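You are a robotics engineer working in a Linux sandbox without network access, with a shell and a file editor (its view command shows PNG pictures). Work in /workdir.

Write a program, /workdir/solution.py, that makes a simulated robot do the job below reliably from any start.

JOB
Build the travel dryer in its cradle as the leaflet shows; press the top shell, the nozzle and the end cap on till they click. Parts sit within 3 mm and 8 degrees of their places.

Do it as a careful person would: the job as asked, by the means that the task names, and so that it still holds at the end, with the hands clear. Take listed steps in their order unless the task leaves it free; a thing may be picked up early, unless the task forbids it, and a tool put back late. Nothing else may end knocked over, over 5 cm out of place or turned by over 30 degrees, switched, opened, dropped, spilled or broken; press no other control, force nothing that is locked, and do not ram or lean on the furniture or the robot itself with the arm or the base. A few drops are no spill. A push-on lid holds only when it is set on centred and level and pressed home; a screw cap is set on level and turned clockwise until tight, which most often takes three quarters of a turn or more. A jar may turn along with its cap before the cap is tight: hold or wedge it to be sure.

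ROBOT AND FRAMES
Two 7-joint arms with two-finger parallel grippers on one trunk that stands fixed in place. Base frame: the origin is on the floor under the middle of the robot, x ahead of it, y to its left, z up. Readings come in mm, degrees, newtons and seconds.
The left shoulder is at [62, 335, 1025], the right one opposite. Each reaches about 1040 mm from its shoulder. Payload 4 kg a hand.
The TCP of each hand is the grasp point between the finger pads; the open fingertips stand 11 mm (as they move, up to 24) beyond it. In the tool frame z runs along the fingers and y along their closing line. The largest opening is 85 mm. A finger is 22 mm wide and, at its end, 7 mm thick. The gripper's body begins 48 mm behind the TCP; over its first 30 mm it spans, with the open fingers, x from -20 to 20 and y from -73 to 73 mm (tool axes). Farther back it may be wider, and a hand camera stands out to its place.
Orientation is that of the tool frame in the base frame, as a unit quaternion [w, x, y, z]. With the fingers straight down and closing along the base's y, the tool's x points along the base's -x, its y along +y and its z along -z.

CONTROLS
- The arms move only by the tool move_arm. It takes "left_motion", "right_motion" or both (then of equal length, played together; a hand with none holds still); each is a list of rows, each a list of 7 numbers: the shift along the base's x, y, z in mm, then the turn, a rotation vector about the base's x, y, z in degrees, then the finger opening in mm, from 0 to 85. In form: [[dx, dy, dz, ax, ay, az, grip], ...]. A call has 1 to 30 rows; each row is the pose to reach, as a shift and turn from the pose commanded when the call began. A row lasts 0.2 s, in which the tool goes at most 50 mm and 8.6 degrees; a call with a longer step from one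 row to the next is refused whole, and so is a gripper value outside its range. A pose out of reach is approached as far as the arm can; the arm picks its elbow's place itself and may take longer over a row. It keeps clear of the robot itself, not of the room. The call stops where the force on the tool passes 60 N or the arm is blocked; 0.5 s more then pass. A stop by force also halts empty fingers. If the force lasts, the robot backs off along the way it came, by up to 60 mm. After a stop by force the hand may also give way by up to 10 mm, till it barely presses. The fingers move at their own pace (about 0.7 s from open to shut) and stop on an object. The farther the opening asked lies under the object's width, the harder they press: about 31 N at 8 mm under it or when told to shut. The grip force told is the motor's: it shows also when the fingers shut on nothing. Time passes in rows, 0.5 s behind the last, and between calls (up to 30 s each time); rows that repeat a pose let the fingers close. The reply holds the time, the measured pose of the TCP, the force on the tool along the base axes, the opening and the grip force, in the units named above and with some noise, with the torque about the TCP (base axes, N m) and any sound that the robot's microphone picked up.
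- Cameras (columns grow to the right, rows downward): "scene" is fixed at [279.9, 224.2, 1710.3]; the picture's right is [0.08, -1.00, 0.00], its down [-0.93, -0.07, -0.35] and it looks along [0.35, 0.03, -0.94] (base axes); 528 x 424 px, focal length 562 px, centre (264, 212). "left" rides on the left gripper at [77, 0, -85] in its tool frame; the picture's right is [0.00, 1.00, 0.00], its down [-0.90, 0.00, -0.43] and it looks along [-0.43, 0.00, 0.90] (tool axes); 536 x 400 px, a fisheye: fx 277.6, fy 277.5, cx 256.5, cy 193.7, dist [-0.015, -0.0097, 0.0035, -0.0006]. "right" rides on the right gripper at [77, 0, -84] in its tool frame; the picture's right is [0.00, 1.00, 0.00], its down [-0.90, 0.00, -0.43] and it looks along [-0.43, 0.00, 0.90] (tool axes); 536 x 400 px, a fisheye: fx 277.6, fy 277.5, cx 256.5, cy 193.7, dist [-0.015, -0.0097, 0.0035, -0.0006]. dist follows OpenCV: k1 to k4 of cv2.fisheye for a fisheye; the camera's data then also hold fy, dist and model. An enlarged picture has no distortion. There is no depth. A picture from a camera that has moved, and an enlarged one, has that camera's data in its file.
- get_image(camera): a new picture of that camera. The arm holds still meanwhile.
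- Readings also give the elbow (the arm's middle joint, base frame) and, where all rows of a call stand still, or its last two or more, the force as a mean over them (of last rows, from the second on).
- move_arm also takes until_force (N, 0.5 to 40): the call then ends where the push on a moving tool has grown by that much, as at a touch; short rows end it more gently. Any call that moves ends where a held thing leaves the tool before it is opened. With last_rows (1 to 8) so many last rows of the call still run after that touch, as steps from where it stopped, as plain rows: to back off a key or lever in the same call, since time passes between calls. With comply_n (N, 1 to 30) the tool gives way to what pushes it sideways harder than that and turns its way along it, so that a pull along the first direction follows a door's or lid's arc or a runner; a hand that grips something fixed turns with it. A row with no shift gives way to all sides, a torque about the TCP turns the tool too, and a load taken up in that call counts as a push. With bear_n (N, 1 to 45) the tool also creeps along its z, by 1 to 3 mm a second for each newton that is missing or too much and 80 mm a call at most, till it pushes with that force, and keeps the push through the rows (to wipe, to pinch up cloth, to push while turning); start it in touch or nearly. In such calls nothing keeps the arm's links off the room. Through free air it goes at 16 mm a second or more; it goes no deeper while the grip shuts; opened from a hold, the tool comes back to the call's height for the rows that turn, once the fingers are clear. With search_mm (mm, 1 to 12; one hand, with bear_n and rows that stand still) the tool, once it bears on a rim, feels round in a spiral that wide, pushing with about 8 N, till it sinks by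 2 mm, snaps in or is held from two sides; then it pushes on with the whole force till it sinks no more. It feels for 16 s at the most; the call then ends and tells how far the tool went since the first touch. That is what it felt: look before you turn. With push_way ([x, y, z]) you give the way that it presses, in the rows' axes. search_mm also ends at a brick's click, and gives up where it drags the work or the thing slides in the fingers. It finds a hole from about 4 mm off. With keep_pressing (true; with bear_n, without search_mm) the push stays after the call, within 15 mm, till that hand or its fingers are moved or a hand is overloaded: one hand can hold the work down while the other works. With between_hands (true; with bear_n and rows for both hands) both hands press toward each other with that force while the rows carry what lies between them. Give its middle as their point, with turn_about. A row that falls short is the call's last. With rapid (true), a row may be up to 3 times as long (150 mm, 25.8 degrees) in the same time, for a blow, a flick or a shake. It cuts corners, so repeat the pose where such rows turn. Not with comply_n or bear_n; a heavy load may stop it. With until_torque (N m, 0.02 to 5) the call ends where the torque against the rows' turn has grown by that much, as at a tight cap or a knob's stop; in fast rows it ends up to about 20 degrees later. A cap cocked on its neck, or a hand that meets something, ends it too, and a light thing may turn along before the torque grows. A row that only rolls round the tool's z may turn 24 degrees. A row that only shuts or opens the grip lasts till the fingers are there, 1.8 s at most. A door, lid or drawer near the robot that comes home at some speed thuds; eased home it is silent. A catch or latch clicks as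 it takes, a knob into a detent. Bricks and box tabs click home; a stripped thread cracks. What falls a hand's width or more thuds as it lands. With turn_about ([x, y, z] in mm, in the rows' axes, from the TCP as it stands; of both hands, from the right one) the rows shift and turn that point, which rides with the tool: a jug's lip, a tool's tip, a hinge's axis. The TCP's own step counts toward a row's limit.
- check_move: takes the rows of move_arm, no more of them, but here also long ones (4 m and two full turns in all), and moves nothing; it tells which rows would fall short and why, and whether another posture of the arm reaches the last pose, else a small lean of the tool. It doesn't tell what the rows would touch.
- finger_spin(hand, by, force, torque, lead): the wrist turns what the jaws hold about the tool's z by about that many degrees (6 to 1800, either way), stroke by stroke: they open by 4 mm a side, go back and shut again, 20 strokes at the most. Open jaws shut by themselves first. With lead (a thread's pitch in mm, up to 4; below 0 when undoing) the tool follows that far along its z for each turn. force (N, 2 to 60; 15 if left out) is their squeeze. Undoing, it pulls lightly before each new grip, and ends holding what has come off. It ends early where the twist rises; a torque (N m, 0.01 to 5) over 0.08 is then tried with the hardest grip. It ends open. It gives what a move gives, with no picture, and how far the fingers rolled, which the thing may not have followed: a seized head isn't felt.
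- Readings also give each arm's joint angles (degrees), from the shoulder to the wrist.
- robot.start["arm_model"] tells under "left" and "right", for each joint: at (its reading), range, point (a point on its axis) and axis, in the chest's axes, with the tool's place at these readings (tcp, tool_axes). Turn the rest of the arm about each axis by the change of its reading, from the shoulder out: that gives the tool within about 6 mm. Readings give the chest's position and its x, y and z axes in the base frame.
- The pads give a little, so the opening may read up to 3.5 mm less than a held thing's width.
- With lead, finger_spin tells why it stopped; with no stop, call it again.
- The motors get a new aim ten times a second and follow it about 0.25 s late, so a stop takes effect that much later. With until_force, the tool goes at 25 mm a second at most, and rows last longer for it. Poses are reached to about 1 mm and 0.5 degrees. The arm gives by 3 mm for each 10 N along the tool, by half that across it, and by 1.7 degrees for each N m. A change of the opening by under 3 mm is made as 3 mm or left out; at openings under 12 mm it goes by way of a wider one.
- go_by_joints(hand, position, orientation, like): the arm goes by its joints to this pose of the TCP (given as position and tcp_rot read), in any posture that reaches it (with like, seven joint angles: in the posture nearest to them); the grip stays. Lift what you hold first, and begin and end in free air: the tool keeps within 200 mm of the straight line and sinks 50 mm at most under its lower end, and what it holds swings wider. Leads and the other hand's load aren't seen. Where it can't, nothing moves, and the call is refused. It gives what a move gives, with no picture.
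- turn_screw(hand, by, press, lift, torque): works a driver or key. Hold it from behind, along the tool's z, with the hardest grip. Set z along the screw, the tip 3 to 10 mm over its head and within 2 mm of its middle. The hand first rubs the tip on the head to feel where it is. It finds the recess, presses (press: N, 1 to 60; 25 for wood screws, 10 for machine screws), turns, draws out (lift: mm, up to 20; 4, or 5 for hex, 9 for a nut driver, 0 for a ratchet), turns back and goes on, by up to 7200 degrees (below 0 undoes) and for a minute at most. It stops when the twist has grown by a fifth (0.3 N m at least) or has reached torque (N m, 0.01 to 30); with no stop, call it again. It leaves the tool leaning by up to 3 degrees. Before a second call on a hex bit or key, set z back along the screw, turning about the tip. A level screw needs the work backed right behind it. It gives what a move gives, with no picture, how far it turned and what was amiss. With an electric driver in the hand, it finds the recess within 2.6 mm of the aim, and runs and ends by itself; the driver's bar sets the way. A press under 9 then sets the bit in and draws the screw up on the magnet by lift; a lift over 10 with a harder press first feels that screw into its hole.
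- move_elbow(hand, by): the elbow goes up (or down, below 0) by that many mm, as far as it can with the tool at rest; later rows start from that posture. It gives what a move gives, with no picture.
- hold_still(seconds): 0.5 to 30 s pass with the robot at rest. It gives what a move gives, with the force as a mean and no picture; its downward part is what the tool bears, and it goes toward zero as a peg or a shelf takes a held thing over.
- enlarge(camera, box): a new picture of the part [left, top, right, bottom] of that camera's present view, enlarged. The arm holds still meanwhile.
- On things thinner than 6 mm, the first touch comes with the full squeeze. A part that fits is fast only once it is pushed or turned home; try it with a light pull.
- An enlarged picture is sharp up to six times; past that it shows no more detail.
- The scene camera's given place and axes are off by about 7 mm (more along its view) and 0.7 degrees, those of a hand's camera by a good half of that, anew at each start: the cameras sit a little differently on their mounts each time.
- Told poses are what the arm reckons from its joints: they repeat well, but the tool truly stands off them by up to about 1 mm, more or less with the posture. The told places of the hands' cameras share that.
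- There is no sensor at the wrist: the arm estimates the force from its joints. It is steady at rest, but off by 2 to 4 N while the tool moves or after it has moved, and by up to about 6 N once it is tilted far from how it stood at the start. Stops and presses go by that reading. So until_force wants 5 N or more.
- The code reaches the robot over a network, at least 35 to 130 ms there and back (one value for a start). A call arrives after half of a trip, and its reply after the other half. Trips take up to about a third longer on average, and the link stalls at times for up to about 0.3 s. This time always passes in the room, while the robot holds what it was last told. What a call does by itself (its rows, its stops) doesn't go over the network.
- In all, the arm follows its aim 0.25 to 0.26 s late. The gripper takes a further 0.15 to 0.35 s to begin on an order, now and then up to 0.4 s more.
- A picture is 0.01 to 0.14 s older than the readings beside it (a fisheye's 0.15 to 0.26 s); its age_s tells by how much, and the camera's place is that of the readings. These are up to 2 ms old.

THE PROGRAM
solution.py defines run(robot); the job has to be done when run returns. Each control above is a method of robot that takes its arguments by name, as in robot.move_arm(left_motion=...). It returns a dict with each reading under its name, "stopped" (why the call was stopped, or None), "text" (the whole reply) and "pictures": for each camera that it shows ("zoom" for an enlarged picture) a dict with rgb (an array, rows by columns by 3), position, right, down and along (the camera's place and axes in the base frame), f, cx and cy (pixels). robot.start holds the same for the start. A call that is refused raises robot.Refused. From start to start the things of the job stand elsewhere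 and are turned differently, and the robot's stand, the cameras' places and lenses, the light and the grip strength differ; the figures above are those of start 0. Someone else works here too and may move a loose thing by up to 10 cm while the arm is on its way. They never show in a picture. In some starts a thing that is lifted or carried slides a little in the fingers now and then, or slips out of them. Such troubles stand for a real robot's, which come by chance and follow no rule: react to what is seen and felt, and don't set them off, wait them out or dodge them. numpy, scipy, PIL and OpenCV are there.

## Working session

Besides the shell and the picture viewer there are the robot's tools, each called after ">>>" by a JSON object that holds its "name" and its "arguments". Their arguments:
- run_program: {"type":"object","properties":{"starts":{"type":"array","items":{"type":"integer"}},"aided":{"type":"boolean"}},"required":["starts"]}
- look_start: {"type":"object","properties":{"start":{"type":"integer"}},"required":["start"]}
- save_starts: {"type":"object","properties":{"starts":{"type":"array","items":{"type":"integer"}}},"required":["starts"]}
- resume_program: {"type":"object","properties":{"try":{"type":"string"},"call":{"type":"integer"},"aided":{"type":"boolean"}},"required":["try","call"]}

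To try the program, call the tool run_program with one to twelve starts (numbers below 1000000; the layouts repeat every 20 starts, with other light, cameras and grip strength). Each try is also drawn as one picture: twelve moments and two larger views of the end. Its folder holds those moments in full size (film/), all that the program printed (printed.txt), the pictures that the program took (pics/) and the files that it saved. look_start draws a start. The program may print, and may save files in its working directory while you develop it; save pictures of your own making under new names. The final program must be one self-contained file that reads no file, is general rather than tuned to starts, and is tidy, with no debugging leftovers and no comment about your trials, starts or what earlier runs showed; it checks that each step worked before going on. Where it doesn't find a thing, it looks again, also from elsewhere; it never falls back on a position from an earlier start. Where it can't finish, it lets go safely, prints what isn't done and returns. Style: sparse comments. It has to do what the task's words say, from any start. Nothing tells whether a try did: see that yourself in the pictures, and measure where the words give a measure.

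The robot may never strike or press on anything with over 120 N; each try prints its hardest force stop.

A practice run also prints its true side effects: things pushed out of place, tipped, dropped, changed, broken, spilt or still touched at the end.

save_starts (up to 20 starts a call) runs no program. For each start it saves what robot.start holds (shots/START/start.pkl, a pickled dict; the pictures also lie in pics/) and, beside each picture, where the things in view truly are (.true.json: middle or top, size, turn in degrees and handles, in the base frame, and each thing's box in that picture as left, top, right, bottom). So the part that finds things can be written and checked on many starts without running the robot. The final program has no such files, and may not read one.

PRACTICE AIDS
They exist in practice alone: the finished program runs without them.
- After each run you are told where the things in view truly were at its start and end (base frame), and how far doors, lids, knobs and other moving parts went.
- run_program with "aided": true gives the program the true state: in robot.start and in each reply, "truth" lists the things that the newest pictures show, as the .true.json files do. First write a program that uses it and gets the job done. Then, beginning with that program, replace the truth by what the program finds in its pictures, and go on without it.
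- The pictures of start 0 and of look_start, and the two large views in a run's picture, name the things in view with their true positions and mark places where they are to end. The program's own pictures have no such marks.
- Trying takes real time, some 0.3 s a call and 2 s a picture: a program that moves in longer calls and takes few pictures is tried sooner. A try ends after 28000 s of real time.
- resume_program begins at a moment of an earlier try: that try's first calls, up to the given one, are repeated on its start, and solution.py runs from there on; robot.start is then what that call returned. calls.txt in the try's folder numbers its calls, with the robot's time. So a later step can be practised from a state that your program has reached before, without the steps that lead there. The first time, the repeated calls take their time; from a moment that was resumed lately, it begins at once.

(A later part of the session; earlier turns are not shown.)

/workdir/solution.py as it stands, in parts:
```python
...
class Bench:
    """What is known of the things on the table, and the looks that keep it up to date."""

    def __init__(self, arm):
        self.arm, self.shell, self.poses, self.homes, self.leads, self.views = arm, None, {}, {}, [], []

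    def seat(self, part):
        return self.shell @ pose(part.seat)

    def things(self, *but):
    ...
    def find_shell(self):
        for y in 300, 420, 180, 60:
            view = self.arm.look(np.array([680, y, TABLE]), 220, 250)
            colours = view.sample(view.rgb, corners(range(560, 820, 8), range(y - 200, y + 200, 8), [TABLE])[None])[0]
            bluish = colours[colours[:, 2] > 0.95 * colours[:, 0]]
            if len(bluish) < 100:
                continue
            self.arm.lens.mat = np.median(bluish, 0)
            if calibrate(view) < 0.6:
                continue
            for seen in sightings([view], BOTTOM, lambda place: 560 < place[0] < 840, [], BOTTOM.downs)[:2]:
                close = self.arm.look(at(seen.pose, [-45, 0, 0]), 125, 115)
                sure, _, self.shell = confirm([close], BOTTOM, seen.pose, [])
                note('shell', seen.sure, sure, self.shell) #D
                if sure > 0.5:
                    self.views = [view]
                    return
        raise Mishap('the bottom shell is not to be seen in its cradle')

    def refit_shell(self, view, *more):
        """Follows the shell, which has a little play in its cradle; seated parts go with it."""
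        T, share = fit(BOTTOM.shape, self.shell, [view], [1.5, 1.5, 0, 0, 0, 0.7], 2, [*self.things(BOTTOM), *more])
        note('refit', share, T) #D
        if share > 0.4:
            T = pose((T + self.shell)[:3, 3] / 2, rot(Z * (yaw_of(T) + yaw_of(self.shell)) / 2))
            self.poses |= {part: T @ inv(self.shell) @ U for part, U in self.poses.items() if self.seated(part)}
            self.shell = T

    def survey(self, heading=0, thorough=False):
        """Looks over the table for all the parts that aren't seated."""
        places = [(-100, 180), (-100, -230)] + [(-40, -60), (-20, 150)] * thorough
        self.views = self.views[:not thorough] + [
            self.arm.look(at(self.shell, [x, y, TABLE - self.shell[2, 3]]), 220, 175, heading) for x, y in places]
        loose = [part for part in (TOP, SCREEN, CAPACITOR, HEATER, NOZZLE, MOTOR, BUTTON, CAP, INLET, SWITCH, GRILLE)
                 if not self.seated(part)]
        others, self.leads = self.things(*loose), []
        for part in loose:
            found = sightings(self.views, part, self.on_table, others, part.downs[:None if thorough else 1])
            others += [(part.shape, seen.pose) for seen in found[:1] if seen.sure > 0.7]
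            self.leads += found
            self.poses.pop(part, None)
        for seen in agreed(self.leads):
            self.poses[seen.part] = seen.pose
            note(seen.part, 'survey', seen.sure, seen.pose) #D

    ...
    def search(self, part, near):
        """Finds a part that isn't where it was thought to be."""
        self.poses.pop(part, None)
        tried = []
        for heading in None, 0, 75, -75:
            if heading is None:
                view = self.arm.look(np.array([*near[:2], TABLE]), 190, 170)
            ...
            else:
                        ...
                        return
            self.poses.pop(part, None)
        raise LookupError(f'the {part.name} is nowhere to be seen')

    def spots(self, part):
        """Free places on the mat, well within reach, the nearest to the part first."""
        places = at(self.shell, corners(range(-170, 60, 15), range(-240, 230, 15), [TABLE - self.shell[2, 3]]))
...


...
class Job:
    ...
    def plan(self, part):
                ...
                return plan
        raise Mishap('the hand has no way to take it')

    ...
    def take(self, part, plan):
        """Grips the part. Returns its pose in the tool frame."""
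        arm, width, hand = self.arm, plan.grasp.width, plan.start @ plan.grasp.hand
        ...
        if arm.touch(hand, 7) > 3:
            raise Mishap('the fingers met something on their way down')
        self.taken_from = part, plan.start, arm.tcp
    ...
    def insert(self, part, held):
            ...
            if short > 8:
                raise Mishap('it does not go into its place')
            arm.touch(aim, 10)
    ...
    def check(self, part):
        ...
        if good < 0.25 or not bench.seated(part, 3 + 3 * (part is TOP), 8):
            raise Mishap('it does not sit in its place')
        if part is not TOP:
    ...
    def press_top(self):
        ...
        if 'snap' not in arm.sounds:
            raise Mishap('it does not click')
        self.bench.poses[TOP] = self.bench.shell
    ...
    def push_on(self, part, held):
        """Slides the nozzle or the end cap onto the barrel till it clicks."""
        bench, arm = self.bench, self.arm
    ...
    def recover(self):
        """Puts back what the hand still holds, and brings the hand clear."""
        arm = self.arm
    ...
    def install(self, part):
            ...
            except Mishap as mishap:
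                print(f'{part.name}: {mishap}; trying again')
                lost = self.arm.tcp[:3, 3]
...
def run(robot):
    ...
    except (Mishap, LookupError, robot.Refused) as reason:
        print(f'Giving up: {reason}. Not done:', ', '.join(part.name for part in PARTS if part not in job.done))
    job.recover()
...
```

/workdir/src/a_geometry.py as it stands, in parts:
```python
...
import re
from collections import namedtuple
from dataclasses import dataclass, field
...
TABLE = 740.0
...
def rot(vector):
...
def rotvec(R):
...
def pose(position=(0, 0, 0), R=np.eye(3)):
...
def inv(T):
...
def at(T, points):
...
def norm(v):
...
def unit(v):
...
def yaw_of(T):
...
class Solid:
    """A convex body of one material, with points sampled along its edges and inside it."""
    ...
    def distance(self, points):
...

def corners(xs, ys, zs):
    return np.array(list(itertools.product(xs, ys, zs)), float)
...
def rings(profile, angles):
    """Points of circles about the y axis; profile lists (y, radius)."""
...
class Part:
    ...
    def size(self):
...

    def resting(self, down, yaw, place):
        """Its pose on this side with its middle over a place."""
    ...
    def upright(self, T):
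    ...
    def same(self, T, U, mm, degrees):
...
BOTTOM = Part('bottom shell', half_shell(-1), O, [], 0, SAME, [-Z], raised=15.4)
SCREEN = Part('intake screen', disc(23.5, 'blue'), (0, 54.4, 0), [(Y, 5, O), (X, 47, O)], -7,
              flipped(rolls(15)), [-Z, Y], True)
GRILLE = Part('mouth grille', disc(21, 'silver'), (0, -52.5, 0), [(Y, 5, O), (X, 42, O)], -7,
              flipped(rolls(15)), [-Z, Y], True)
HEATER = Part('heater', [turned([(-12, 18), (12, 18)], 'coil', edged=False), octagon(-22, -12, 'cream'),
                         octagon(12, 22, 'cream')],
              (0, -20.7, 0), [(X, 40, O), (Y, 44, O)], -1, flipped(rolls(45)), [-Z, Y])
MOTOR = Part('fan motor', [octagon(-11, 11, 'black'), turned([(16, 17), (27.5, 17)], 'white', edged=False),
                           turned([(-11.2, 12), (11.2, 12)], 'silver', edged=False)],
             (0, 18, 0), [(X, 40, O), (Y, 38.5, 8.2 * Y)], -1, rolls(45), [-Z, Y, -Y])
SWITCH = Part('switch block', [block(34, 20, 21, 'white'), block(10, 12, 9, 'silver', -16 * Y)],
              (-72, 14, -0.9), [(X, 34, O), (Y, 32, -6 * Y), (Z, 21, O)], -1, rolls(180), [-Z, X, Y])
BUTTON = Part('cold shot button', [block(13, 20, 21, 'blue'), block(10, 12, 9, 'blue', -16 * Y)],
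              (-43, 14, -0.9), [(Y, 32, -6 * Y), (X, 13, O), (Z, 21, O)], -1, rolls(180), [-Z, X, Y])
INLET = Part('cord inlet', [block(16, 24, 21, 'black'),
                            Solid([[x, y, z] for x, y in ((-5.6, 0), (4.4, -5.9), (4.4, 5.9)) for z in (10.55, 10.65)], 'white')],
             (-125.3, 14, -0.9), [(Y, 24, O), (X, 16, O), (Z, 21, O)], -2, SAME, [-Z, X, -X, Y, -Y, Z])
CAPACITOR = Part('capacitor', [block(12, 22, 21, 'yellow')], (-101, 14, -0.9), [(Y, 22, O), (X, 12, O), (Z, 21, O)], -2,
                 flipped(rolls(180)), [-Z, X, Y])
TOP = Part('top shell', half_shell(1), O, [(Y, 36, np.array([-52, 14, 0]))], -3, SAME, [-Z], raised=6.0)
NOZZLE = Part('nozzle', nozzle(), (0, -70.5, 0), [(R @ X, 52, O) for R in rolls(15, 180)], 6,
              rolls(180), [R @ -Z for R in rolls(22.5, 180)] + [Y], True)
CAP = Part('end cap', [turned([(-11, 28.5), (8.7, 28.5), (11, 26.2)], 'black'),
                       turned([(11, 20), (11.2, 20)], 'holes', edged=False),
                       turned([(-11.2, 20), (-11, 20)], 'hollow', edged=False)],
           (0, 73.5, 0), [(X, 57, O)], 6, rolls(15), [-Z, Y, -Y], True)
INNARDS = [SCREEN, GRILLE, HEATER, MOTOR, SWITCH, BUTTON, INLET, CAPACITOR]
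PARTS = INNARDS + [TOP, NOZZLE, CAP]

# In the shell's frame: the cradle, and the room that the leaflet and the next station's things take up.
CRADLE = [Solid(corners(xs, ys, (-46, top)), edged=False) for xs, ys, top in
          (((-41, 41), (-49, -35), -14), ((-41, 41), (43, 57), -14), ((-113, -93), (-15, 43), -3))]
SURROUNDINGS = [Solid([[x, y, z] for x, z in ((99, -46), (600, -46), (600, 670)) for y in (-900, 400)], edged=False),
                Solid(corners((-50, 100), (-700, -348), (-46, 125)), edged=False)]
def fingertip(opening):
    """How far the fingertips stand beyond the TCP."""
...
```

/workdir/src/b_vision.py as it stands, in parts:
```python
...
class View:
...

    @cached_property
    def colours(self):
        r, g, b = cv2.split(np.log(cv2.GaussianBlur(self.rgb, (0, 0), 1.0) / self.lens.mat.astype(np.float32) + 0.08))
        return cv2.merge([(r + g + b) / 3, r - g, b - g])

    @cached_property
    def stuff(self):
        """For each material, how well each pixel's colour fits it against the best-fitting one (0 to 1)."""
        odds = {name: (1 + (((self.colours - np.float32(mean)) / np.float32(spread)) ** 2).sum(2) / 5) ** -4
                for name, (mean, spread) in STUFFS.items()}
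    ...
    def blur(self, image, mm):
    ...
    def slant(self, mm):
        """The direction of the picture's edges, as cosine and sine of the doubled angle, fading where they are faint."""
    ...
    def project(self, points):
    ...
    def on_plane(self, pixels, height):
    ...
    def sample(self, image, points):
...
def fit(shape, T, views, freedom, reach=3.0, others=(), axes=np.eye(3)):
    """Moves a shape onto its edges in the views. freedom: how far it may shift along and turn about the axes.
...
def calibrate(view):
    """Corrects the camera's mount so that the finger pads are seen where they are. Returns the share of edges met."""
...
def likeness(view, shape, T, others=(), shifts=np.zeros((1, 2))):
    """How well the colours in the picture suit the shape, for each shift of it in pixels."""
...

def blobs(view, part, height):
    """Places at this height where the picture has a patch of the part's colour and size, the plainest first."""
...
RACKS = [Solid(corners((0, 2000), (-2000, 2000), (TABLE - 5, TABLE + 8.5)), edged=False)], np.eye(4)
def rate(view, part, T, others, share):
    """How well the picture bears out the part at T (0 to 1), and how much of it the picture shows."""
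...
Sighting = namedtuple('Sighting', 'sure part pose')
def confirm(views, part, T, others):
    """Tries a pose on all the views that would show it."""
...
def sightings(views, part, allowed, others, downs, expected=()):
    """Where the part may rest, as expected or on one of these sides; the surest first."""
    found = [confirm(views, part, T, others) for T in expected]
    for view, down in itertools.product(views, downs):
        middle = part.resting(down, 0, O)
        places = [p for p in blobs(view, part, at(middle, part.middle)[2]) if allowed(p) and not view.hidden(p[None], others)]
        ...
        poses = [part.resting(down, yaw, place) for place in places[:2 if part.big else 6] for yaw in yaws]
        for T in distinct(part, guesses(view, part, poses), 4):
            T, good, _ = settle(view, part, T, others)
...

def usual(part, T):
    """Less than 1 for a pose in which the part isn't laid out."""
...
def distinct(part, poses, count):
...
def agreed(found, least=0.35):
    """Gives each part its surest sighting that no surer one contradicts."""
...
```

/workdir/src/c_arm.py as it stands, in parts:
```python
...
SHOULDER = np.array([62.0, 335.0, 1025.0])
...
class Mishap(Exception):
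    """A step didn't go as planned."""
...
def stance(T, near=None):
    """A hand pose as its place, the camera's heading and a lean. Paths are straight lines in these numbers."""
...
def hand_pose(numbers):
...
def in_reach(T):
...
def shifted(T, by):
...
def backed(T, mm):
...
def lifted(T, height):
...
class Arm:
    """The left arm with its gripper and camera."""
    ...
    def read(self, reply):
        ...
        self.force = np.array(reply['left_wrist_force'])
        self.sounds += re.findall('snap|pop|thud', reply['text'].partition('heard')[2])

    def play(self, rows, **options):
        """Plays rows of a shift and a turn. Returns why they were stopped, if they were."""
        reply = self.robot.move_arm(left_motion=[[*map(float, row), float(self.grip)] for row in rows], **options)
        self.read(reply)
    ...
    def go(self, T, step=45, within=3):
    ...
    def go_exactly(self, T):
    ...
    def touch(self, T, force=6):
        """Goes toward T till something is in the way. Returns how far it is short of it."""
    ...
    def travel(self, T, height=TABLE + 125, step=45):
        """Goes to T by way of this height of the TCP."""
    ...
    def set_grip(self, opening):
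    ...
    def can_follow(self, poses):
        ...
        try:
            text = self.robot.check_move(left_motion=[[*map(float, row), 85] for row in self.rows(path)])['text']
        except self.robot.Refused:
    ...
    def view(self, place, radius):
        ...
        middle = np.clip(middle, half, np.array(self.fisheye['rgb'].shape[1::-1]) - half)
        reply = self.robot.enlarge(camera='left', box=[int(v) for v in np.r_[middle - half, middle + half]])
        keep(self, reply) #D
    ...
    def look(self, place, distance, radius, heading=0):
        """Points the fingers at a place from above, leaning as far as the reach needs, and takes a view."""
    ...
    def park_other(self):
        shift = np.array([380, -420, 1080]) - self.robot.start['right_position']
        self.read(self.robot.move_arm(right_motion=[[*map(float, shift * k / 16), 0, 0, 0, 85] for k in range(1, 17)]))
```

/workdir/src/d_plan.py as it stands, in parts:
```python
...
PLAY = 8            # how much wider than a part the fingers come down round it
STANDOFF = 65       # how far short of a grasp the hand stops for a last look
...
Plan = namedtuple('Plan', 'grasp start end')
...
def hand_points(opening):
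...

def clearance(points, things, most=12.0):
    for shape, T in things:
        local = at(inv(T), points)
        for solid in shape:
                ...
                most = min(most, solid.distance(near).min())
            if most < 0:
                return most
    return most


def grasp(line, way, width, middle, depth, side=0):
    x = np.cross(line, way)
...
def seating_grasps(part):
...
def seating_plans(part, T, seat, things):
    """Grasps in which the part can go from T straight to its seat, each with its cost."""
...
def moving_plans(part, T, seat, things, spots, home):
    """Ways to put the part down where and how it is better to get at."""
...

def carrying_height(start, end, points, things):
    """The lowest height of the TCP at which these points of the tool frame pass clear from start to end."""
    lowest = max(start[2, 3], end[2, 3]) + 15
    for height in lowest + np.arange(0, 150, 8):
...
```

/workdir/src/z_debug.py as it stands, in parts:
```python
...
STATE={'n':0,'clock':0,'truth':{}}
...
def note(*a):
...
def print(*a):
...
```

```bash
cd /workdir && cp -r src src_026 && python3 - <<'E'
import re
def sub(f,a,b,n=1):
    s=open(f).read(); assert s.count(a)>=1,(f,a); open(f,'w').write(s.replace(a,b) if n==0 else s.replace(a,b,n))
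G='src/a_geometry.py'
sub(G,'''    def resting(self, down, yaw, place):''','''    @cached_property
    def attitudes(self):
        """Ways in which it may be turned after a fall."""
        if self.big:
            tilts = [O] + [rot(Z * a) @ X * 18 for a in range(0, 360, 60)]
            return [rot(tilt) @ rot(Z * yaw) for tilt in tilts for yaw in range(0, 360, 10)]
        return Rotation.random(max(120, 2000 // len(self.alike)), random_state=1).as_matrix()

    def resting(self, down, yaw, place):''')
sub(G,'''# In the shell's frame: the cradle, and''','''# In the shell's frame: the bottom shell as a hollow trough, the cradle, and''')
sub(G,'''the cradle, and the room that the leaflet and the next station's things take up.
''','''the cradle, and the room that other things take up.
TROUGH = [Solid(rings([(-73.7, 23), (-60, 26), (-8.8, 29.9), (60, 29.9), (73.7, 25.5), (-73.7, 21), (73.7, 21)],
                      [a, a + 15, a + 30]), edged=False) for a in range(180, 360, 30)] + BOTTOM.shape[-1:]
''')
B='src/b_vision.py'
s=open(B).read()
a=s.index('def blobs('); b=s.index('RACKS = ')
s=s[:a]+'''def patches(view, part):
    """Where the picture, at a quarter of its size, has a patch of the part's colour and size."""
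    small = cv2.resize(view.stuff[part.shape[0].stuff], None, fx=0.25, fy=0.25, interpolation=cv2.INTER_AREA)
    return view.blur(small, part.size / 18) - 0.8 * view.blur(small, part.size / 9)


def peaks(values, least):
    found = np.nonzero((values == maximum_filter(values, 5)) & (values > least))
    return np.transpose(found)[np.argsort(-values[found])]


def blobs(view, part, height):
    """Places at this height where the picture has such a patch, the plainest first."""
    return view.on_plane(4 * peaks(patches(view, part), 0.06)[:, ::-1] + 1.5, height)


def lumps(views, part, place, within):
    """Places at any height, round this one, where all the pictures have such a patch."""
    steps, heights = np.arange(-within, within, 4), np.arange(4, 90, 4)
    grid = (corners(steps, steps, heights) + [*place[:2], TABLE]).reshape(len(steps), len(steps), -1, 3)
    pixels = [(view.project(grid.reshape(len(steps), -1, 3)).astype(np.float32) - 1.5) / 4 for view in views]
    values = np.min([cv2.remap(patches(view, part), p, None, cv2.INTER_LINEAR) for view, p in zip(views, pixels)], 0)
    return [grid[tuple(index)] for index in peaks(values.reshape(grid.shape[:3]), 0.04)]


def guesses(views, part, poses, offsets):
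    """Shifts each pose by the offset that suits the pictures best. Returns them, the best first."""
    found = []
    for T in poses:
        score = np.ones(len(offsets))
        for view in views:
            edges = view.edges(part.shape, T, None)
            if len(edges.place) < 10:
                break
            place, along = (a[::len(a) // 100 + 1] for a in edges[:2])
            pixels, shifts = view.project(place), view.project(T[:3, 3] + offsets) - view.project(T[:3, 3])
            dx, dy = unit(view.project(place + along) - pixels).T
            where = (shifts[:, None] + pixels).astype(np.float32)
            met = cv2.remap(view.slant(2.4 if part.big else 1), where, None, cv2.INTER_LINEAR)
            met = np.maximum(met[..., 0] * (dy * dy - dx * dx) - met[..., 1] * 2 * dx * dy, 0).mean(1)
            score *= (0.1 + met) * likeness(view, part.shape, T, (), shifts)
        else:
            found.append((score.max(), pose(offsets[score.argmax()]) @ T))
    return [T for _, T in sorted(found, key=lambda guess: -guess[0])]


'''+s[b:]
s=s.replace('''    found = [confirm(views, part, T, others) for T in expected]
''','''    found = [confirm(views, part, T, others) for T in expected]
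    steps = 3.0 * np.arange(-12, 13) if part.big else 1.2 * np.arange(-8, 9)
''').replace("guesses(view, part, poses), 4)","guesses([view], part, poses, corners(steps, steps, [0])), 4)")
s=s.replace('''def usual(part, T):''','''def pinpoint(views, part, T, others, reach=2.0):
    """Fits a part that is free to lie in any way."""
    for scale in 1 + reach * (1 + part.big), 1.0:
        T, _ = fit(part.shape, T, views, [4, 4, 4, 8, 8, 8], scale, others)
    good, shown = np.transpose([rate(view, part, T, others, fit(part.shape, T, [view], np.zeros(6), 0.4, others)[1])
                                for view in views])
    return Sighting(good @ shown / max(shown.sum(), 0.35 * len(views)), part, T)


def tumbled(views, part, place, within, others):
    """Where the part may have come to lie, in any way and on or against anything."""
    steps = 4.0 * np.arange(-8, 9) if part.big else 2.0 * np.arange(-4, 5)
    offsets, found = corners(steps, steps, steps[abs(steps) < 13]), []
    seeds = [seed for seed in lumps(views, part, place, within) if part.big or clearance(seed[None], others) > -2]
    for seed in seeds[:3]:
        poses = [pose(seed - R @ part.middle, R) for R in part.attitudes]
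        found += [pinpoint(views, part, T, others) for T in distinct(part, guesses(views, part, poses, offsets), 8)]
        if found and max(seen.sure for seen in found) > 0.6:
            break
    return [seen for seen in found if supported(part, seen.pose, others)]


def supported(part, T, others):
    """Whether the part could lie so: neither in the air nor sunk into something."""
    cloud = at(T, part.cloud)
    height, room = cloud[:, 2].min() - TABLE, clearance(cloud, others)
    return height > -3 and (part.big or room > -7) and (height < 12 or room < 4)


def usual(part, T):''')
open(B,'w').write(s)
# clearance moves to the shapes
P='src/d_plan.py'; s=open(P).read(); a=s.index('def clearance('); b=s.index('def grasp(')
cl=s[a:b]; open(P,'w').write(s[:a]+s[b:])
sub(G,'def corners(',cl.replace('most=12.0):\n','most=12.0):\n    """How near the points come to these shapes at their poses."""\n').replace("            if most < 0:\n                return most\n","")+'def corners(')
A='src/c_arm.py'
sub(A,'''        self.sounds += re.findall('snap|pop|thud', reply['text'].partition('heard')[2])
''','''
    def call(self, control, **arguments):
        reply = getattr(self.robot, control)(**arguments)
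        self.sounds += re.findall('snap|pop', reply['text'].partition('heard')[2])
        return reply

    @property
    def clicks(self):
        """How many parts have clicked home and not popped out again."""
        return self.sounds.count('snap') - self.sounds.count('pop')
''')
sub(A,"self.robot.move_arm(left_motion=[[*map(float, row), float(self.grip)] for row in rows], **options)","self.call('move_arm', left_motion=[[*map(float, row), float(self.grip)] for row in rows], **options)")
sub(A,"self.robot.check_move(left_motion","self.call('check_move', left_motion")
sub(A,"self.robot.enlarge(camera","self.call('enlarge', camera")
sub(A,"self.read(self.robot.move_arm(right_motion","self.read(self.call('move_arm', right_motion")
sub(P,'''def carrying_height(''','''def drag_plans(part, T, things):
    """Hand poses with the closed fingertips on the part, each with a shift that draws it to where it has more room."""
    cloud, middle = at(T, part.cloud), at(T, part.middle)

    def gain(shift):
        return clearance(cloud + shift, things, 30) - max(0, norm((middle + shift - SHOULDER)[:2]) - 660) / 3

    ways, room = [rot(Z * angle) @ X for angle in range(0, 360, 20)], min(0, clearance(cloud, things)) - 1
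    ways = [way for way in ways if all(clearance(cloud + mm * way, things) > room for mm in (8, 16, 24, 32, 40))]
    for way in sorted(ways, key=lambda way: -gain(40 * way)):
        ahead = ((cloud - middle) @ way).max()
        for lean, share, heading in itertools.product((0, 20, 40), (0, 0.6), (0, 45, -45, 90, -90, 135, -135)):
            line = middle + share * ahead * way + np.outer(np.arange(-30, 60, 0.5), Z)
            inside = np.min([solid.distance(at(inv(T), line)) for solid in part.shape], 0) < 2
            if not inside.any():
                continue
            hand = backed(hand_pose(np.r_[line[inside][-1] - 2 * Z, heading, lean * np.cross(Z, way)]), fingertip(0))
            path = [backed(hand, 40), backed(hand, 15), hand, shifted(hand, 20 * way), shifted(hand, 40 * way)]
            if all(in_reach(U) and clearance(at(U, hand_points(0)), things) > 1 for U in path):
                yield hand, 40 * way
                break


def carrying_height(''')
sub(P,"lowest = max(start[2, 3], end[2, 3]) + 15","lowest = max(start[2, 3] + 15, end[2, 3])")
E
cat > src/e_job.py <<'E'


# ---------------------------------------------------------------- the bench

class Bench:
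    """What is known of the things on the table, and the looks that keep it up to date."""

    def __init__(self, arm):
        self.arm, self.shell, self.poses, self.homes, self.leads, self.views = arm, None, {}, {}, [], []

    def seat(self, part):
        return self.shell @ pose(part.seat)

    def things(self, *but, hollow=False):
        fixed = [] if BOTTOM in but else [(TROUGH if hollow else BOTTOM.shape, self.shell), (CRADLE, self.shell)]
        return fixed + [(part.shape, T) for part, T in self.poses.items() if part not in but]

    def obstacles(self, *but):
        return self.things(*but, hollow=True) + [(SURROUNDINGS, self.shell)]

    def on_table(self, place):
        x, y, _ = at(inv(self.shell), place)
        return -230 < x < 130 and -460 < y < 300

    def seated(self, part, mm=3.0, degrees=8.0):
        return part in self.poses and part.same(self.poses[part], self.seat(part), mm, degrees)

    def laid_out(self, part):
        """Whether it rests upright on the table or in its rack, where its pose is known best."""
        T = self.poses[part]
        return part.upright(T) and abs(at(T, part.points)[:, 2].min() - TABLE - part.raised / 2) < 1.5 + part.raised

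    def remember(self, part, T):
        self.poses[part] = T
        if part.racked and self.laid_out(part) and (part not in self.homes or part.same(T, self.homes[part], 5, 10)):
            self.homes[part] = T

    def find_shell(self):
        for y in 300, 420, 180, 60:
            view = self.arm.look(np.array([680, y, TABLE]), 220, 250)
            colours = view.sample(view.rgb, corners(range(560, 820, 8), range(y - 200, y + 200, 8), [TABLE])[None])[0]
            bluish = colours[colours[:, 2] > 0.95 * colours[:, 0]]
            if len(bluish) < 100:
                continue
            self.arm.lens.mat = np.median(bluish, 0)
            if calibrate(view) < 0.6:
                continue
            for seen in sightings([view], BOTTOM, lambda place: 560 < place[0] < 840, [], BOTTOM.downs)[:2]:
                close = self.arm.look(at(seen.pose, [-45, 0, 0]), 125, 115)
                sure, _, self.shell = confirm([close], BOTTOM, seen.pose, [])
                note('shell', seen.sure, sure, self.shell) #D
                if sure > 0.5:
                    self.views = [view]
                    return
        raise LookupError('the bottom shell is not to be seen in its cradle')

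    def refit_shell(self, view, *more):
        """Follows the shell, which has a little play in its cradle; seated parts go with it."""
        T, share = fit(BOTTOM.shape, self.shell, [view], [1.5, 1.5, 0, 0, 0, 0.7], 2, [*self.things(BOTTOM), *more])
        note('refit', share, T) #D
        if share > 0.4:
            T = pose((T + self.shell)[:3, 3] / 2, rot(Z * (yaw_of(T) + yaw_of(self.shell)) / 2))
            self.poses |= {part: T @ inv(self.shell) @ U for part, U in self.poses.items() if self.seated(part)}
            self.shell = T

    def survey(self, heading=0, thorough=False):
        """Looks over the table for all the parts that aren't seated."""
        places = [(-100, 180), (-100, -230)] + [(-40, -60), (-20, 150)] * thorough
        self.views = self.views[:not thorough] + [
            self.arm.look(at(self.shell, [x, y, TABLE - self.shell[2, 3]]), 220, 175, heading) for x, y in places]
        loose = [part for part in (TOP, SCREEN, CAPACITOR, HEATER, NOZZLE, MOTOR, BUTTON, CAP, INLET, SWITCH, GRILLE)
                 if not self.seated(part)]
        others, self.leads = self.things(*loose), []
        for part in loose:
            found = sightings(self.views, part, self.on_table, others, part.downs[:None if thorough else 1])
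            others += [(part.shape, seen.pose) for seen in found[:1] if seen.sure > 0.7]
            self.leads += found
            self.poses.pop(part, None)
        for seen in agreed(self.leads):
            self.poses[seen.part] = seen.pose
            note(seen.part, 'survey', seen.sure, seen.pose) #D

    def glance(self, part):
        """Updates the pose of a part that the hand hovers over, if it is still about where it was."""
        T = self.poses[part]
        place = at(T, part.middle)
        view = self.arm.view(place, 25 + 0.55 * part.size)
        found = sightings([view], part, lambda p: norm(p[:2] - place[:2]) < 15 + 0.3 * part.size, self.things(part),
                          part.downs[:self.laid_out(part)], [T])
        note(part, 'glance', [s.sure for s in found[:3]], found[0].pose) #D
        if found[0].sure < (0.42 if part.same(found[0].pose, T, 7, 12) else 0.55):
            return False
        self.remember(part, found[0].pose)
        return True

    def examine(self, part, place, within=25):
        """Looks closely from two sides for the part, in whatever way it lies. Returns the surest sighting."""
        place, within = np.array([*place[:2], TABLE + 30]), within + 0.4 * part.size
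        views = [self.arm.look(place, 90 + within / 2, 15 + 1.1 * within, heading) for heading in (-65, 65)]
        found = sightings(views, part, lambda p: norm(p[:2] - place[:2]) < within, self.things(part), part.downs)[:2]
        # A pose that needs no support but the table is preferred to one that fits about as well.
        free = [pinpoint(views, part, seen.pose, self.things(part)) for seen in found]
        if max((seen.sure for seen in found + free), default=0) < 0.65:
            free += tumbled(views, part, place, within, self.things(part, hollow=True))
        found += [Sighting(0.87 * sure, part, T) for sure, _, T in free if supported(part, T, self.things(part, hollow=True))]
        if part in self.poses and norm((self.seat(part)[:3, 3] - place)[:2]) < within:
            found.append(pinpoint(views, part, self.seat(part), self.things(part, *INNARDS * part.big)))
        found.sort(key=lambda seen: -seen.sure)
        note(part, 'examine', place, [s.sure for s in found[:4]], found[0].pose if found else None, truth_of(part)) #D
        return found[0] if found else Sighting(0.0, part, None)

    def likely_places(self, part, near):
        """Places to examine for a lost part, each with how far round it to look."""
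        view = self.arm.look(np.array([*near[:2], TABLE]), 190, 170)
        leads = sightings([view], part, self.on_table, self.things(part), part.downs)
        note(part, 'leads', [s.sure for s in leads[:4]], [s.pose[:2, 3] for s in leads[:4]], truth_of(part)) #D
        yield from ((at(seen.pose, part.middle), 25) for seen in leads[:2] if seen.sure > 0.45)
        if norm((near - self.shell[:3, 3])[:2]) < 200:
            yield at(self.shell, [-40, 0, 0]), 95
        yield from ((at(seen.pose, part.middle), 25) for seen in leads[:3] if seen.sure > 0.3)
        for heading in 0, 75, -75:
            self.survey(heading, True)
            self.poses.pop(part, None)
            leads = [seen for seen in self.leads if seen.part is part]
            note(part, 'leads', [s.sure for s in leads[:4]], [s.pose[:2, 3] for s in leads[:4]]) #D
            yield from ((at(seen.pose, part.middle), 25) for seen in leads[:3] if seen.sure > 0.3)
            yield at(self.shell, [-40, heading / 2, 0]), 95

    def search(self, part, near):
        """Finds a part that isn't where it was thought to be."""
        self.poses.pop(part, None)
        tried, found = [], []
        for place, within in self.likely_places(part, near):
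            if any(norm((place - other)[:2]) < 15 for other in tried):
                continue
            tried.append(place)
            seen = self.examine(part, place, within)
            if within > 25 and seen.sure > 0.25:
                seen = self.examine(part, at(seen.pose, part.middle))
            found.append(seen)
            best = max(found, key=lambda seen: seen.sure)
            if best.sure > max(0.38, 0.57 - 0.03 * len(found)):
                self.remember(part, best.pose)
                return
        raise LookupError(f'the {part.name} is nowhere to be seen')

    def locate(self, part):
        """Measures the part's pose from two sides, or searches for it if it is gone."""
        place = at(self.poses[part], part.middle)
        seen = self.examine(part, place)
        if seen.sure > (0.35 if seen.sure and part.same(seen.pose, self.poses[part], 5, 12) else 0.5):
            self.remember(part, seen.pose)
        else:
            self.search(part, place)

    def sits(self, part, view):
        """Whether the part sits in its place; if this view leaves a doubt, it is looked at from two sides."""
        seat, others = self.seat(part), self.things(part, *INNARDS * part.big)
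        T, share = fit(part.shape, seat, [view], [1.5, 1.5, 0.3 + 2 * part.big, 2, 2, 2], 2, others)
        good, _ = rate(view, part, T, others, share)
        note(part, 'sits', good, (inv(seat) @ T)[:3, 3], rotvec(inv(seat) @ T), truth_of(part)) #D
        self.poses[part] = T
        if good < 0.4 or not self.seated(part, 2.5 + 3 * part.big, 6):
            self.poses[part] = seat
            self.locate(part)
        if self.seated(part, 3.5 + 4 * part.big):
            self.poses[part] = seat
        return self.seated(part)

    def spots(self, part):
        """Free places on the mat, well within reach, the nearest to the part first."""
        places = at(self.shell, corners(range(-170, 60, 15), range(-240, 230, 15), [TABLE - self.shell[2, 3]]))
        places = places[norm((places - SHOULDER)[:, :2]) < 690]
        ring = np.array([R @ X * r for R in map(rot, np.outer(range(0, 360, 30), Z)) for r in (0.3, 0.6)]) * part.size
        points = places[:, None] + ring
        mat = np.max([view.sample(view.stuff['mat'], points) * view.inside(view.project(points)) for view in self.views], 0)
        free = places[part.big | ((mat > 0.5).mean(1) > 0.95)]
        free = [p for p in free if clearance(np.vstack([p + ring + z * Z for z in (10, 35)]), self.things(part)) > 8]
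        return sorted(free, key=lambda p: norm(p - self.poses[part][:3, 3]))[:40:2]


# ---------------------------------------------------------------- the job

# Offsets at which a part is offered to its place, till it goes in.
TRIES = [(0, 0), (-1, 0), (0, 1.2), (0, -1.2), (1, 0), (-1.2, 1.2), (-1.2, -1.2), (1.2, 1.2), (1.2, -1.2),
         (-2.2, 0), (0, 2.4), (0, -2.4), (2.2, 0)]
CLICKING = [TOP, NOZZLE, CAP]


class Job:
    def __init__(self, robot):
        self.arm = Arm(robot)
        self.bench = Bench(self.arm)
        self.done, self.doubtful, self.taken_from, self.last_seen = [], False, None, {}

    def plan(self, part):
        """How to take the part: to its seat if that can be done, else to a better place or side."""
        bench, arm = self.bench, self.arm
        T, seat, things = bench.poses[part], bench.seat(part), bench.obstacles(part)
        direct = seating_plans(part, T, seat, things) if bench.laid_out(part) else []
        direct.sort(key=lambda found: found[0] + abs(stance(found[1].start @ found[1].grasp.hand)[3] - arm.stance[3]) / 300)

        def candidates():
            yield from (plan for _, plan in direct[:4])
            if not part.racked or part in bench.homes:
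                yield from itertools.islice(moving_plans(part, T, seat, things, bench.spots(part), bench.homes.get(part)), 8)

        for plan in candidates():
            take, put = (U @ plan.grasp.hand for U in (plan.start, seat if plan.end is None else plan.end))
            if arm.can_follow([backed(take, STANDOFF), take, shifted(take, 50 * Z), shifted(put, 40 * Z), put]):
                note(part, 'take', stance(take), 'put', stance(put), plan.grasp.width, plan.end is None) #D
                return plan
        return None

    def approach(self, part):
        """Brings the open hand over the part, and sees that it is still there. Returns the plan, if there is one."""
        bench, arm = self.bench, self.arm
        located = part not in bench.poses
        if located:
            bench.search(part, self.last_seen.get(part, bench.shell[:3, 3]))
        plan = self.plan(part)
        for _ in range(3):
            if plan is not None:
                arm.grip = min(85, plan.grasp.width + PLAY)
                arm.travel(backed(plan.start @ plan.grasp.hand, STANDOFF))
            if plan is None or (located and not bench.laid_out(part)) or not bench.glance(part):
                if located:
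                    break
                bench.locate(part)
                located = True
            plan = self.plan(part)
            if plan is not None:
                left = inv(arm.tcp) @ backed(plan.start @ plan.grasp.hand, STANDOFF)
                if norm(left[:3, 3]) < 25 and norm(rotvec(left)) < 25:
                    break
        return plan

    def drag(self, part):
        """Draws a part that can't be gripped where it lies into the open."""
        bench, arm = self.bench, self.arm
        for hand, shift in itertools.islice(drag_plans(part, bench.poses[part], bench.obstacles(part)), 6):
            if arm.can_follow([backed(hand, 40), hand, shifted(hand, shift)]):
                note(part, 'drag', stance(hand), shift) #D
                arm.grip = 0
                arm.travel(backed(hand, 40))
                arm.touch(shifted(hand, -3 * Z))
                arm.play([np.r_[shift * k / 12, O] for k in range(13)], bear_n=6, push_way=[0, 0, -1])
                arm.go(backed(shifted(hand, shift + 8 * Z), 40), 20)
                bench.poses[part] = shifted(bench.poses[part], shift)
                return bench.locate(part)
        raise Mishap('the hand has no way to take it')

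    def take(self, part, plan):
        """Grips the part. Returns its pose in the tool frame."""
        bench, arm, width, hand = self.bench, self.arm, plan.grasp.width, plan.start @ plan.grasp.hand
        arm.grip = min(85, width + PLAY)
        if norm((arm.tcp - backed(hand, STANDOFF))[:3, 3]) > 25:
            arm.travel(backed(hand, STANDOFF))
        arm.go_exactly(backed(hand, 35))
        if arm.touch(hand, 7) > 3:
            raise Mishap('the fingers met something on their way down')
        arm.set_grip(width - 9)
        note(part, 'grip', arm.opening, (inv(hand) @ arm.tcp)[:3, 3]) #D
        held, share = inv(plan.grasp.hand), 1.0
        held[[0, 2], 3] = (inv(arm.tcp) @ plan.start)[[0, 2], 3]
        if plan.end is None:
            view = arm.view(at(plan.start, part.middle), 20 + 0.55 * part.size)
            T, share = fit(part.shape, arm.tcp @ held, [view], [1, 0.5, 0, 0, 0.3, 0], 1.5,
                           bench.things(part) + [RACKS] * part.racked, arm.tcp[:3, :3])
            note(part, 'in hand', share, (inv(arm.tcp) @ T - held)[:3, 3]) #D
            held[0, 3] += np.clip((inv(arm.tcp) @ T - held)[0, 3], -1.5, 1.5) / 2
        if abs(arm.opening - width) > 2.5 or share < 0.45:
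            arm.set_grip(max(width, arm.opening) + PLAY)
            raise Mishap('it is not between the fingers as it should be')
        self.taken_from = part, plan.start, arm.tcp
        del bench.poses[part]
        return held

    def carry(self, part, held, T):
        arm, hand = self.arm, T @ inv(held)
        points = np.vstack([hand_points(round(arm.opening)), at(held, part.cloud)])
        arm.travel(hand, carrying_height(arm.tcp, hand, points, self.bench.obstacles()), 30)

    def let_go(self):
        arm = self.arm
        arm.set_grip(max(15, arm.opening + 7))
        self.taken_from = None
        arm.go(backed(arm.tcp, 50), 25)

    def lower(self, hand, enough, offsets=TRIES):
        """Feels for the offset at which the hand sinks to its aim. Returns how far it stays short of that."""
        arm, tries = self.arm, []
        for offset in offsets:
            aim = shifted(hand, [*offset, -0.5])
            arm.go_exactly(shifted(aim, Z * (max(tries)[0] + 4 if tries else 15)))
            tries.append((arm.touch(aim), offset))
            note('short', tries[-1], (arm.tcp - hand)[:3, 3], arm.force) #D
            if tries[-1][0] < enough:
                return tries[-1][0]
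            arm.go(shifted(arm.tcp, 4 * Z))
        aim = shifted(hand, [*min(tries)[1], -0.5])
        arm.go_exactly(shifted(aim, Z * (max(tries)[0] + 4)))
        return arm.touch(aim, 10)

    def put_down(self, part, held, T):
        arm, hand = self.arm, T @ inv(held)
        self.carry(part, held, shifted(T, 15 * Z))
        if part in (SCREEN, GRILLE):
            self.lower(hand, 2.5, [(0, 0), (0, 1.5), (0, -1.5), (0, 3), (0, -3)])
        arm.touch(shifted(hand, -(5 + part.raised) * Z))
        self.let_go()
        self.bench.poses[part] = T

    def hover(self, part, held, offset):
        """Holds the part off its seat and measures both anew. Returns its pose in the tool frame."""
        bench, arm = self.bench, self.arm
        self.carry(part, held, bench.seat(part) @ pose(offset))
        view = arm.view(at(bench.shell, 0.5 * np.array(part.seat) + [-20, 0, 10]), 95)
        # It may have slid down between the pads, which doesn't show on the discs, seen edge on.
        if part not in (SCREEN, GRILLE):
            T, share = max((fit(part.shape, shifted(arm.tcp @ held, -mm * Z), [view], [0.3, 0.3, 2, 0, 0.7, 0], 1.5,
                                bench.things(), arm.tcp[:3, :3]) for mm in (0, 3.5, 7)), key=lambda found: found[1])
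            slid = (arm.tcp @ held - T)[2, 3] - 0.4
            note(part, 'slid', slid, share) #D
            if 1.8 < slid < 10 and share > 0.6:
                held = inv(arm.tcp) @ shifted(arm.tcp @ held, -slid * Z)
        if part in INNARDS:
            bench.refit_shell(view, (part.shape, arm.tcp @ held))
        return held

    def insert(self, part, held):
        bench, arm = self.bench, self.arm
        held = self.hover(part, held, Z * (12 - part.points[:, 2].min() + 20 * part.big))
        if self.lower(bench.seat(part) @ pose(-0.6 * X * part.big) @ inv(held), 2.6 + 0.6 * part.big) > 8:
            raise Mishap('it does not go into its place')
        self.let_go()
        view = arm.view(at(bench.shell, 0.5 * np.array(part.seat) + [-20, 0, 10]), 95)
        if part in INNARDS:
            bench.poses[part] = bench.seat(part)
            bench.refit_shell(view)
        if not bench.sits(part, view):
            raise Mishap('it does not sit in its place')

    def square_shells(self):
        """Pinches both shells at the mouth, the rear and the handle, which brings them flush."""
        arm = self.arm
        for x, y, width, heading in (0, -73.5, 46, -90), (0, 74.5, 51, -90), (-125.5, 14, 36, 0):
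            hand = self.bench.shell @ hand_pose(np.r_[x, y, fingertip(width) - 6, heading, O])
            arm.grip = width + 2 * PLAY
            arm.travel(shifted(hand, 25 * Z), TABLE + 110)
            if arm.touch(hand) < 2:
                arm.set_grip(width - 4)
                note('pinch', arm.opening) #D
                arm.set_grip(width + PLAY)
        arm.go(lifted(arm.tcp, TABLE + 110), 25)

    def press_top(self):
        """Presses on the top shell with the closed fingertips. Returns whether it clicked."""
        arm, before = self.arm, self.arm.clicks
        for x, y, z, force in (-42, 14, 14, 32), (0, 8, 30, 36), (-55, 14, 14, 44):
            hand = self.bench.shell @ hand_pose(np.r_[x, y, z + fingertip(0), 0, O])
            arm.grip = 0
            arm.travel(shifted(hand, 15 * Z), TABLE + 110)
            if arm.touch(shifted(hand, -3 * Z)) < 10:
                arm.play([np.zeros(6)] * 14, bear_n=force, comply_n=2)
            note('pressed', force, (arm.tcp - hand)[:3, 3], arm.force, arm.sounds) #D
            arm.go(shifted(hand, 30 * Z), 15)
            if arm.clicks > before:
                break
        return arm.clicks > before

    def close_shell(self):
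        self.square_shells()
        if self.arm.clicks < 1 and not self.press_top():
            raise Mishap('it does not click')

    def ease_off(self, way):
        for _ in range(3):
            if abs(self.arm.force @ way) > 3:
                self.arm.play([np.r_[0.85 * (self.arm.force @ way) * way, O]] * 2)

    def gap(self, part, held):
        """How far the held end piece is from being home."""
        return (inv(self.bench.seat(part)) @ self.arm.tcp @ held)[1, 3] * np.sign(part.seat[1])

    def shove(self, part, held, way):
        """Pushes the end piece along the barrel till it clicks or sticks. Returns whether it clicked."""
        arm, turns = self.arm, 0
        # The dryer gives way in its cradle, so the piece has to turn with it to come home square.
        turn, most = (0.6 * Z, 21) if part is NOZZLE else (-0.2 * self.bench.shell[:3, 0], 24)
        for step in range(20):
            push, gap, heard = -arm.force @ way, self.gap(part, held), len(arm.sounds)
            if gap < -7 or push > 10 and gap > 6.5:
                break
            turning = push > 5 and turns < 6
            turns += turning
            wiggle = rot(way * 90 * step) @ Z * 1.5 * (push > most)
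            arm.play([np.r_[way * 3.5 * (push < most), turn * turning + wiggle]])
            note(part, 'push', self.gap(part, held), arm.force, rotvec(inv(self.bench.seat(part)) @ arm.tcp @ held), arm.sounds) #D
            if 'snap' in arm.sounds[heard:] and self.gap(part, held) < 1.5:
                return True
        return False

    def holds(self, part, held, way):
        """Pulls lightly at the end piece. If it isn't fast, this draws it off the barrel."""
        arm = self.arm
        for _ in range(16):
            gap = self.gap(part, held)
            if gap > 17 or gap < 3 and arm.force @ way > 6.5:
                break
            arm.play([np.r_[-3 * way, O]])
            note(part, 'pull', self.gap(part, held), arm.force, arm.sounds) #D
        self.ease_off(way)
        return self.gap(part, held) < 3

    def push_home(self, part, held):
        """Pushes the end piece home and lets go of it if it stays there."""
        arm, way = self.arm, -np.sign(part.seat[1]) * self.bench.shell[:3, 1]
        clicked = self.shove(part, held, way)
        self.ease_off(way)
        if not (clicked and arm.clicks > CLICKING.index(part)) and not self.holds(part, held, way):
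            return False
        self.let_go()
        self.bench.poses[part] = self.bench.seat(part)
        return True

    def push_on(self, part, held):
        """Slides the nozzle or the end cap onto the barrel till it clicks."""
        bench, arm = self.bench, self.arm
        out, entered = np.sign(part.seat[1]) * Y, 0
        held = self.hover(part, held, 24 * out)
        for dx, dz in (0, 0), (0, 1.3), (0, -1.3), (1.3, 0), (-1.3, 0), (1.2, 1.8), (-1.2, 1.8), (1.2, -1.8), (-1.2, -1.8):
            def off(mm):
                return bench.seat(part) @ pose(mm * out + [dx, 0, dz], rot(-X * (part is CAP))) @ inv(held)

            arm.go(off(18))
            arm.go(off(17))
            arm.go(off(5), 3, np.inf)
            note(part, 'enter', dx, dz, self.gap(part, held), arm.force) #D
            if self.gap(part, held) > (9.8 if part is NOZZLE else 7.5):
                self.ease_off(bench.shell[:3, 1])
            elif self.push_home(part, held):
                return
            elif (entered := entered + 1) == 3:
                break
        arm.go(off(24))
        raise Mishap('it does not click onto the barrel')

    def push_again(self, part):
        """Grips an end piece that is on the barrel and pushes it home."""
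        bench, arm = self.bench, self.arm
        grasp = next(g for g in seating_grasps(part) if g.hand[1, 0] * part.seat[1] > 0)
        along = (inv(bench.seat(part)) @ bench.poses[part])[1, 3]
        held = self.take(part, Plan(grasp, bench.seat(part) @ pose(along * Y), None))
        self.taken_from = part, bench.homes[part], bench.homes[part] @ inv(held)
        if not self.push_home(part, held):
            self.push_on(part, held)

    def secure(self):
        """Sees to it that all the parts which have clicked are still fast; one may pop out as the next goes on."""
        bench = self.bench
        clicked = [part for part in CLICKING if part in self.done]
        if self.arm.clicks < len(clicked):
            self.press_top()
        for part in reversed(clicked[1:]):
            if self.arm.clicks < len(clicked):
                self.done.remove(part)
                bench.locate(part)

    def review(self):
        """Looks whether the parts that were seated still are."""
        bench = self.bench
        view = self.arm.look(at(bench.shell, [-45, 0, 0]), 125, 115)
        bench.refit_shell(view)
        self.done, self.doubtful = [part for part in self.done if bench.sits(part, view)], False

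    def recover(self):
        """Puts back what the hand still holds, and brings the hand clear."""
        arm = self.arm
        if self.taken_from is not None:
            part, T, hand = self.taken_from
            self.last_seen[part] = arm.tcp[:3, 3]
            if arm.opening > arm.grip + 3:
                arm.travel(shifted(hand, 15 * Z), TABLE + 125, 30)
                arm.touch(hand)
                self.let_go()
                self.bench.poses[part] = T
        self.taken_from = None
        arm.go(backed(arm.tcp, 20), 25, 10)
        arm.go(lifted(arm.tcp, TABLE + 125), 25, 25)

    def advance(self, part):
        """Takes the next step with this part. Returns whether it is in its place then."""
        bench = self.bench
        if part in (NOZZLE, CAP) and bench.seated(part, 11, 12):
            self.push_again(part)
            return True
        plan = self.approach(part)
        if plan is None:
            self.drag(part)
            return False
        held = self.take(part, plan)
        if plan.end is not None:
            self.put_down(part, held, plan.end)
            return False
        if part in (NOZZLE, CAP):
            self.push_on(part, held)
        else:
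            self.insert(part, held)
        if part is TOP:
            self.close_shell()
        return True

    def run(self):
        bench, troubled, steps = self.bench, False, Counter()
        self.arm.park_other()
        bench.find_shell()
        bench.survey()
        while todo := [part for part in PARTS if part not in self.done]:
            part = todo[0]
            steps[part] += 1
            if steps[part] > 14:
                raise LookupError(f'the {part.name} will not go into its place')
            try:
                if troubled:
                    troubled = False
                    self.recover()
                if part is TOP and self.doubtful and TOP in bench.poses and bench.laid_out(TOP):
                    self.review()
                elif self.advance(part):
                    self.done.append(part)
                    self.secure()
            except Mishap as mishap:
                print(f'{part.name}: {mishap}; trying again')
                troubled = self.doubtful = True


def run(robot):
    job = Job(robot)
    try:
        job.run()
    except (Mishap, LookupError, robot.Refused) as reason:
        print(f'Giving up: {reason}. Not done:', ', '.join(part.name for part in PARTS if part not in job.done))
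    for _ in range(3):
        with suppress(Mishap, robot.Refused):
            job.recover()
            break
E
sed -i 's/^from collections import namedtuple/from collections import Counter, namedtuple\nfrom contextlib import suppress/' src/a_geometry.py
cat >> src/z_debug.py <<'E'
def truth_of(part):
    t=STATE['truth'].get({'nozzle':'slim nozzle'}.get(part.name,part.name))
    return '' if t is None else f"TRUE {[int(x) for x in t['centre']]} {int(t['yaw'])} {t['tilt']}"
E
echo "def truth_of(part): return ''" >> dev.py; python3 build.py dev; cat t5.py | head -30
```

```text
1602 lines
from t1 import *
import sys
POSE=loadP('poses.pk')
def err(part,T,T0):
    return norm(T[:3,3]-T0[:3,3]),min(norm(rotvec((T[:3,:3]@S).T@T0[:3,:3])) for S in part.alike)
if __name__=='__main__':
  cv2.setNumThreads(1)
  for n in map(int,sys.argv[1].split(',')):
    L,S=cal(n); SV=[mkview(loadP(f'runs/021_start{n}/{k}.pkl'),L) for k in('s0','s1','s2')]; t=time.time()
    ok=lambda p:520<p[0]<850 and abs(p[1]-S[1,3]+50)<340
    F={BOTTOM:sightings(SV[:1],BOTTOM,ok,[],BOTTOM.downs)}; others=[(BOTTOM.shape,S)]
    for part in [TOP,SCREEN,CAPACITOR,HEATER,NOZZLE,MOTOR,BUTTON,CAP,INLET,SWITCH,GRILLE]:
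        F[part]=sightings(SV,part,ok,others,part.downs[:1])
        if F[part] and F[part][0].sure>.68: others.append((part.shape,F[part][0].pose))
    A={s.part:s for s in agreed(sum(F.values(),[]))}
    out=''
    for part,f in F.items():
        T0=POSE[n,part.name]; good=lambda s:part.same(s.pose,T0,5,12)
        tr=max([s.sure for s in f if good(s)],default=0); fa=max([s.sure for s in f if not good(s)],default=0)
        out+=f"{part.name[-6:]} {tr:.2f}/{fa:.2f}{'' if part in A and good(A[part]) else ' BAD' if part in A else ' MISS'} | "
    print(n,out,round(time.time()-t))
```

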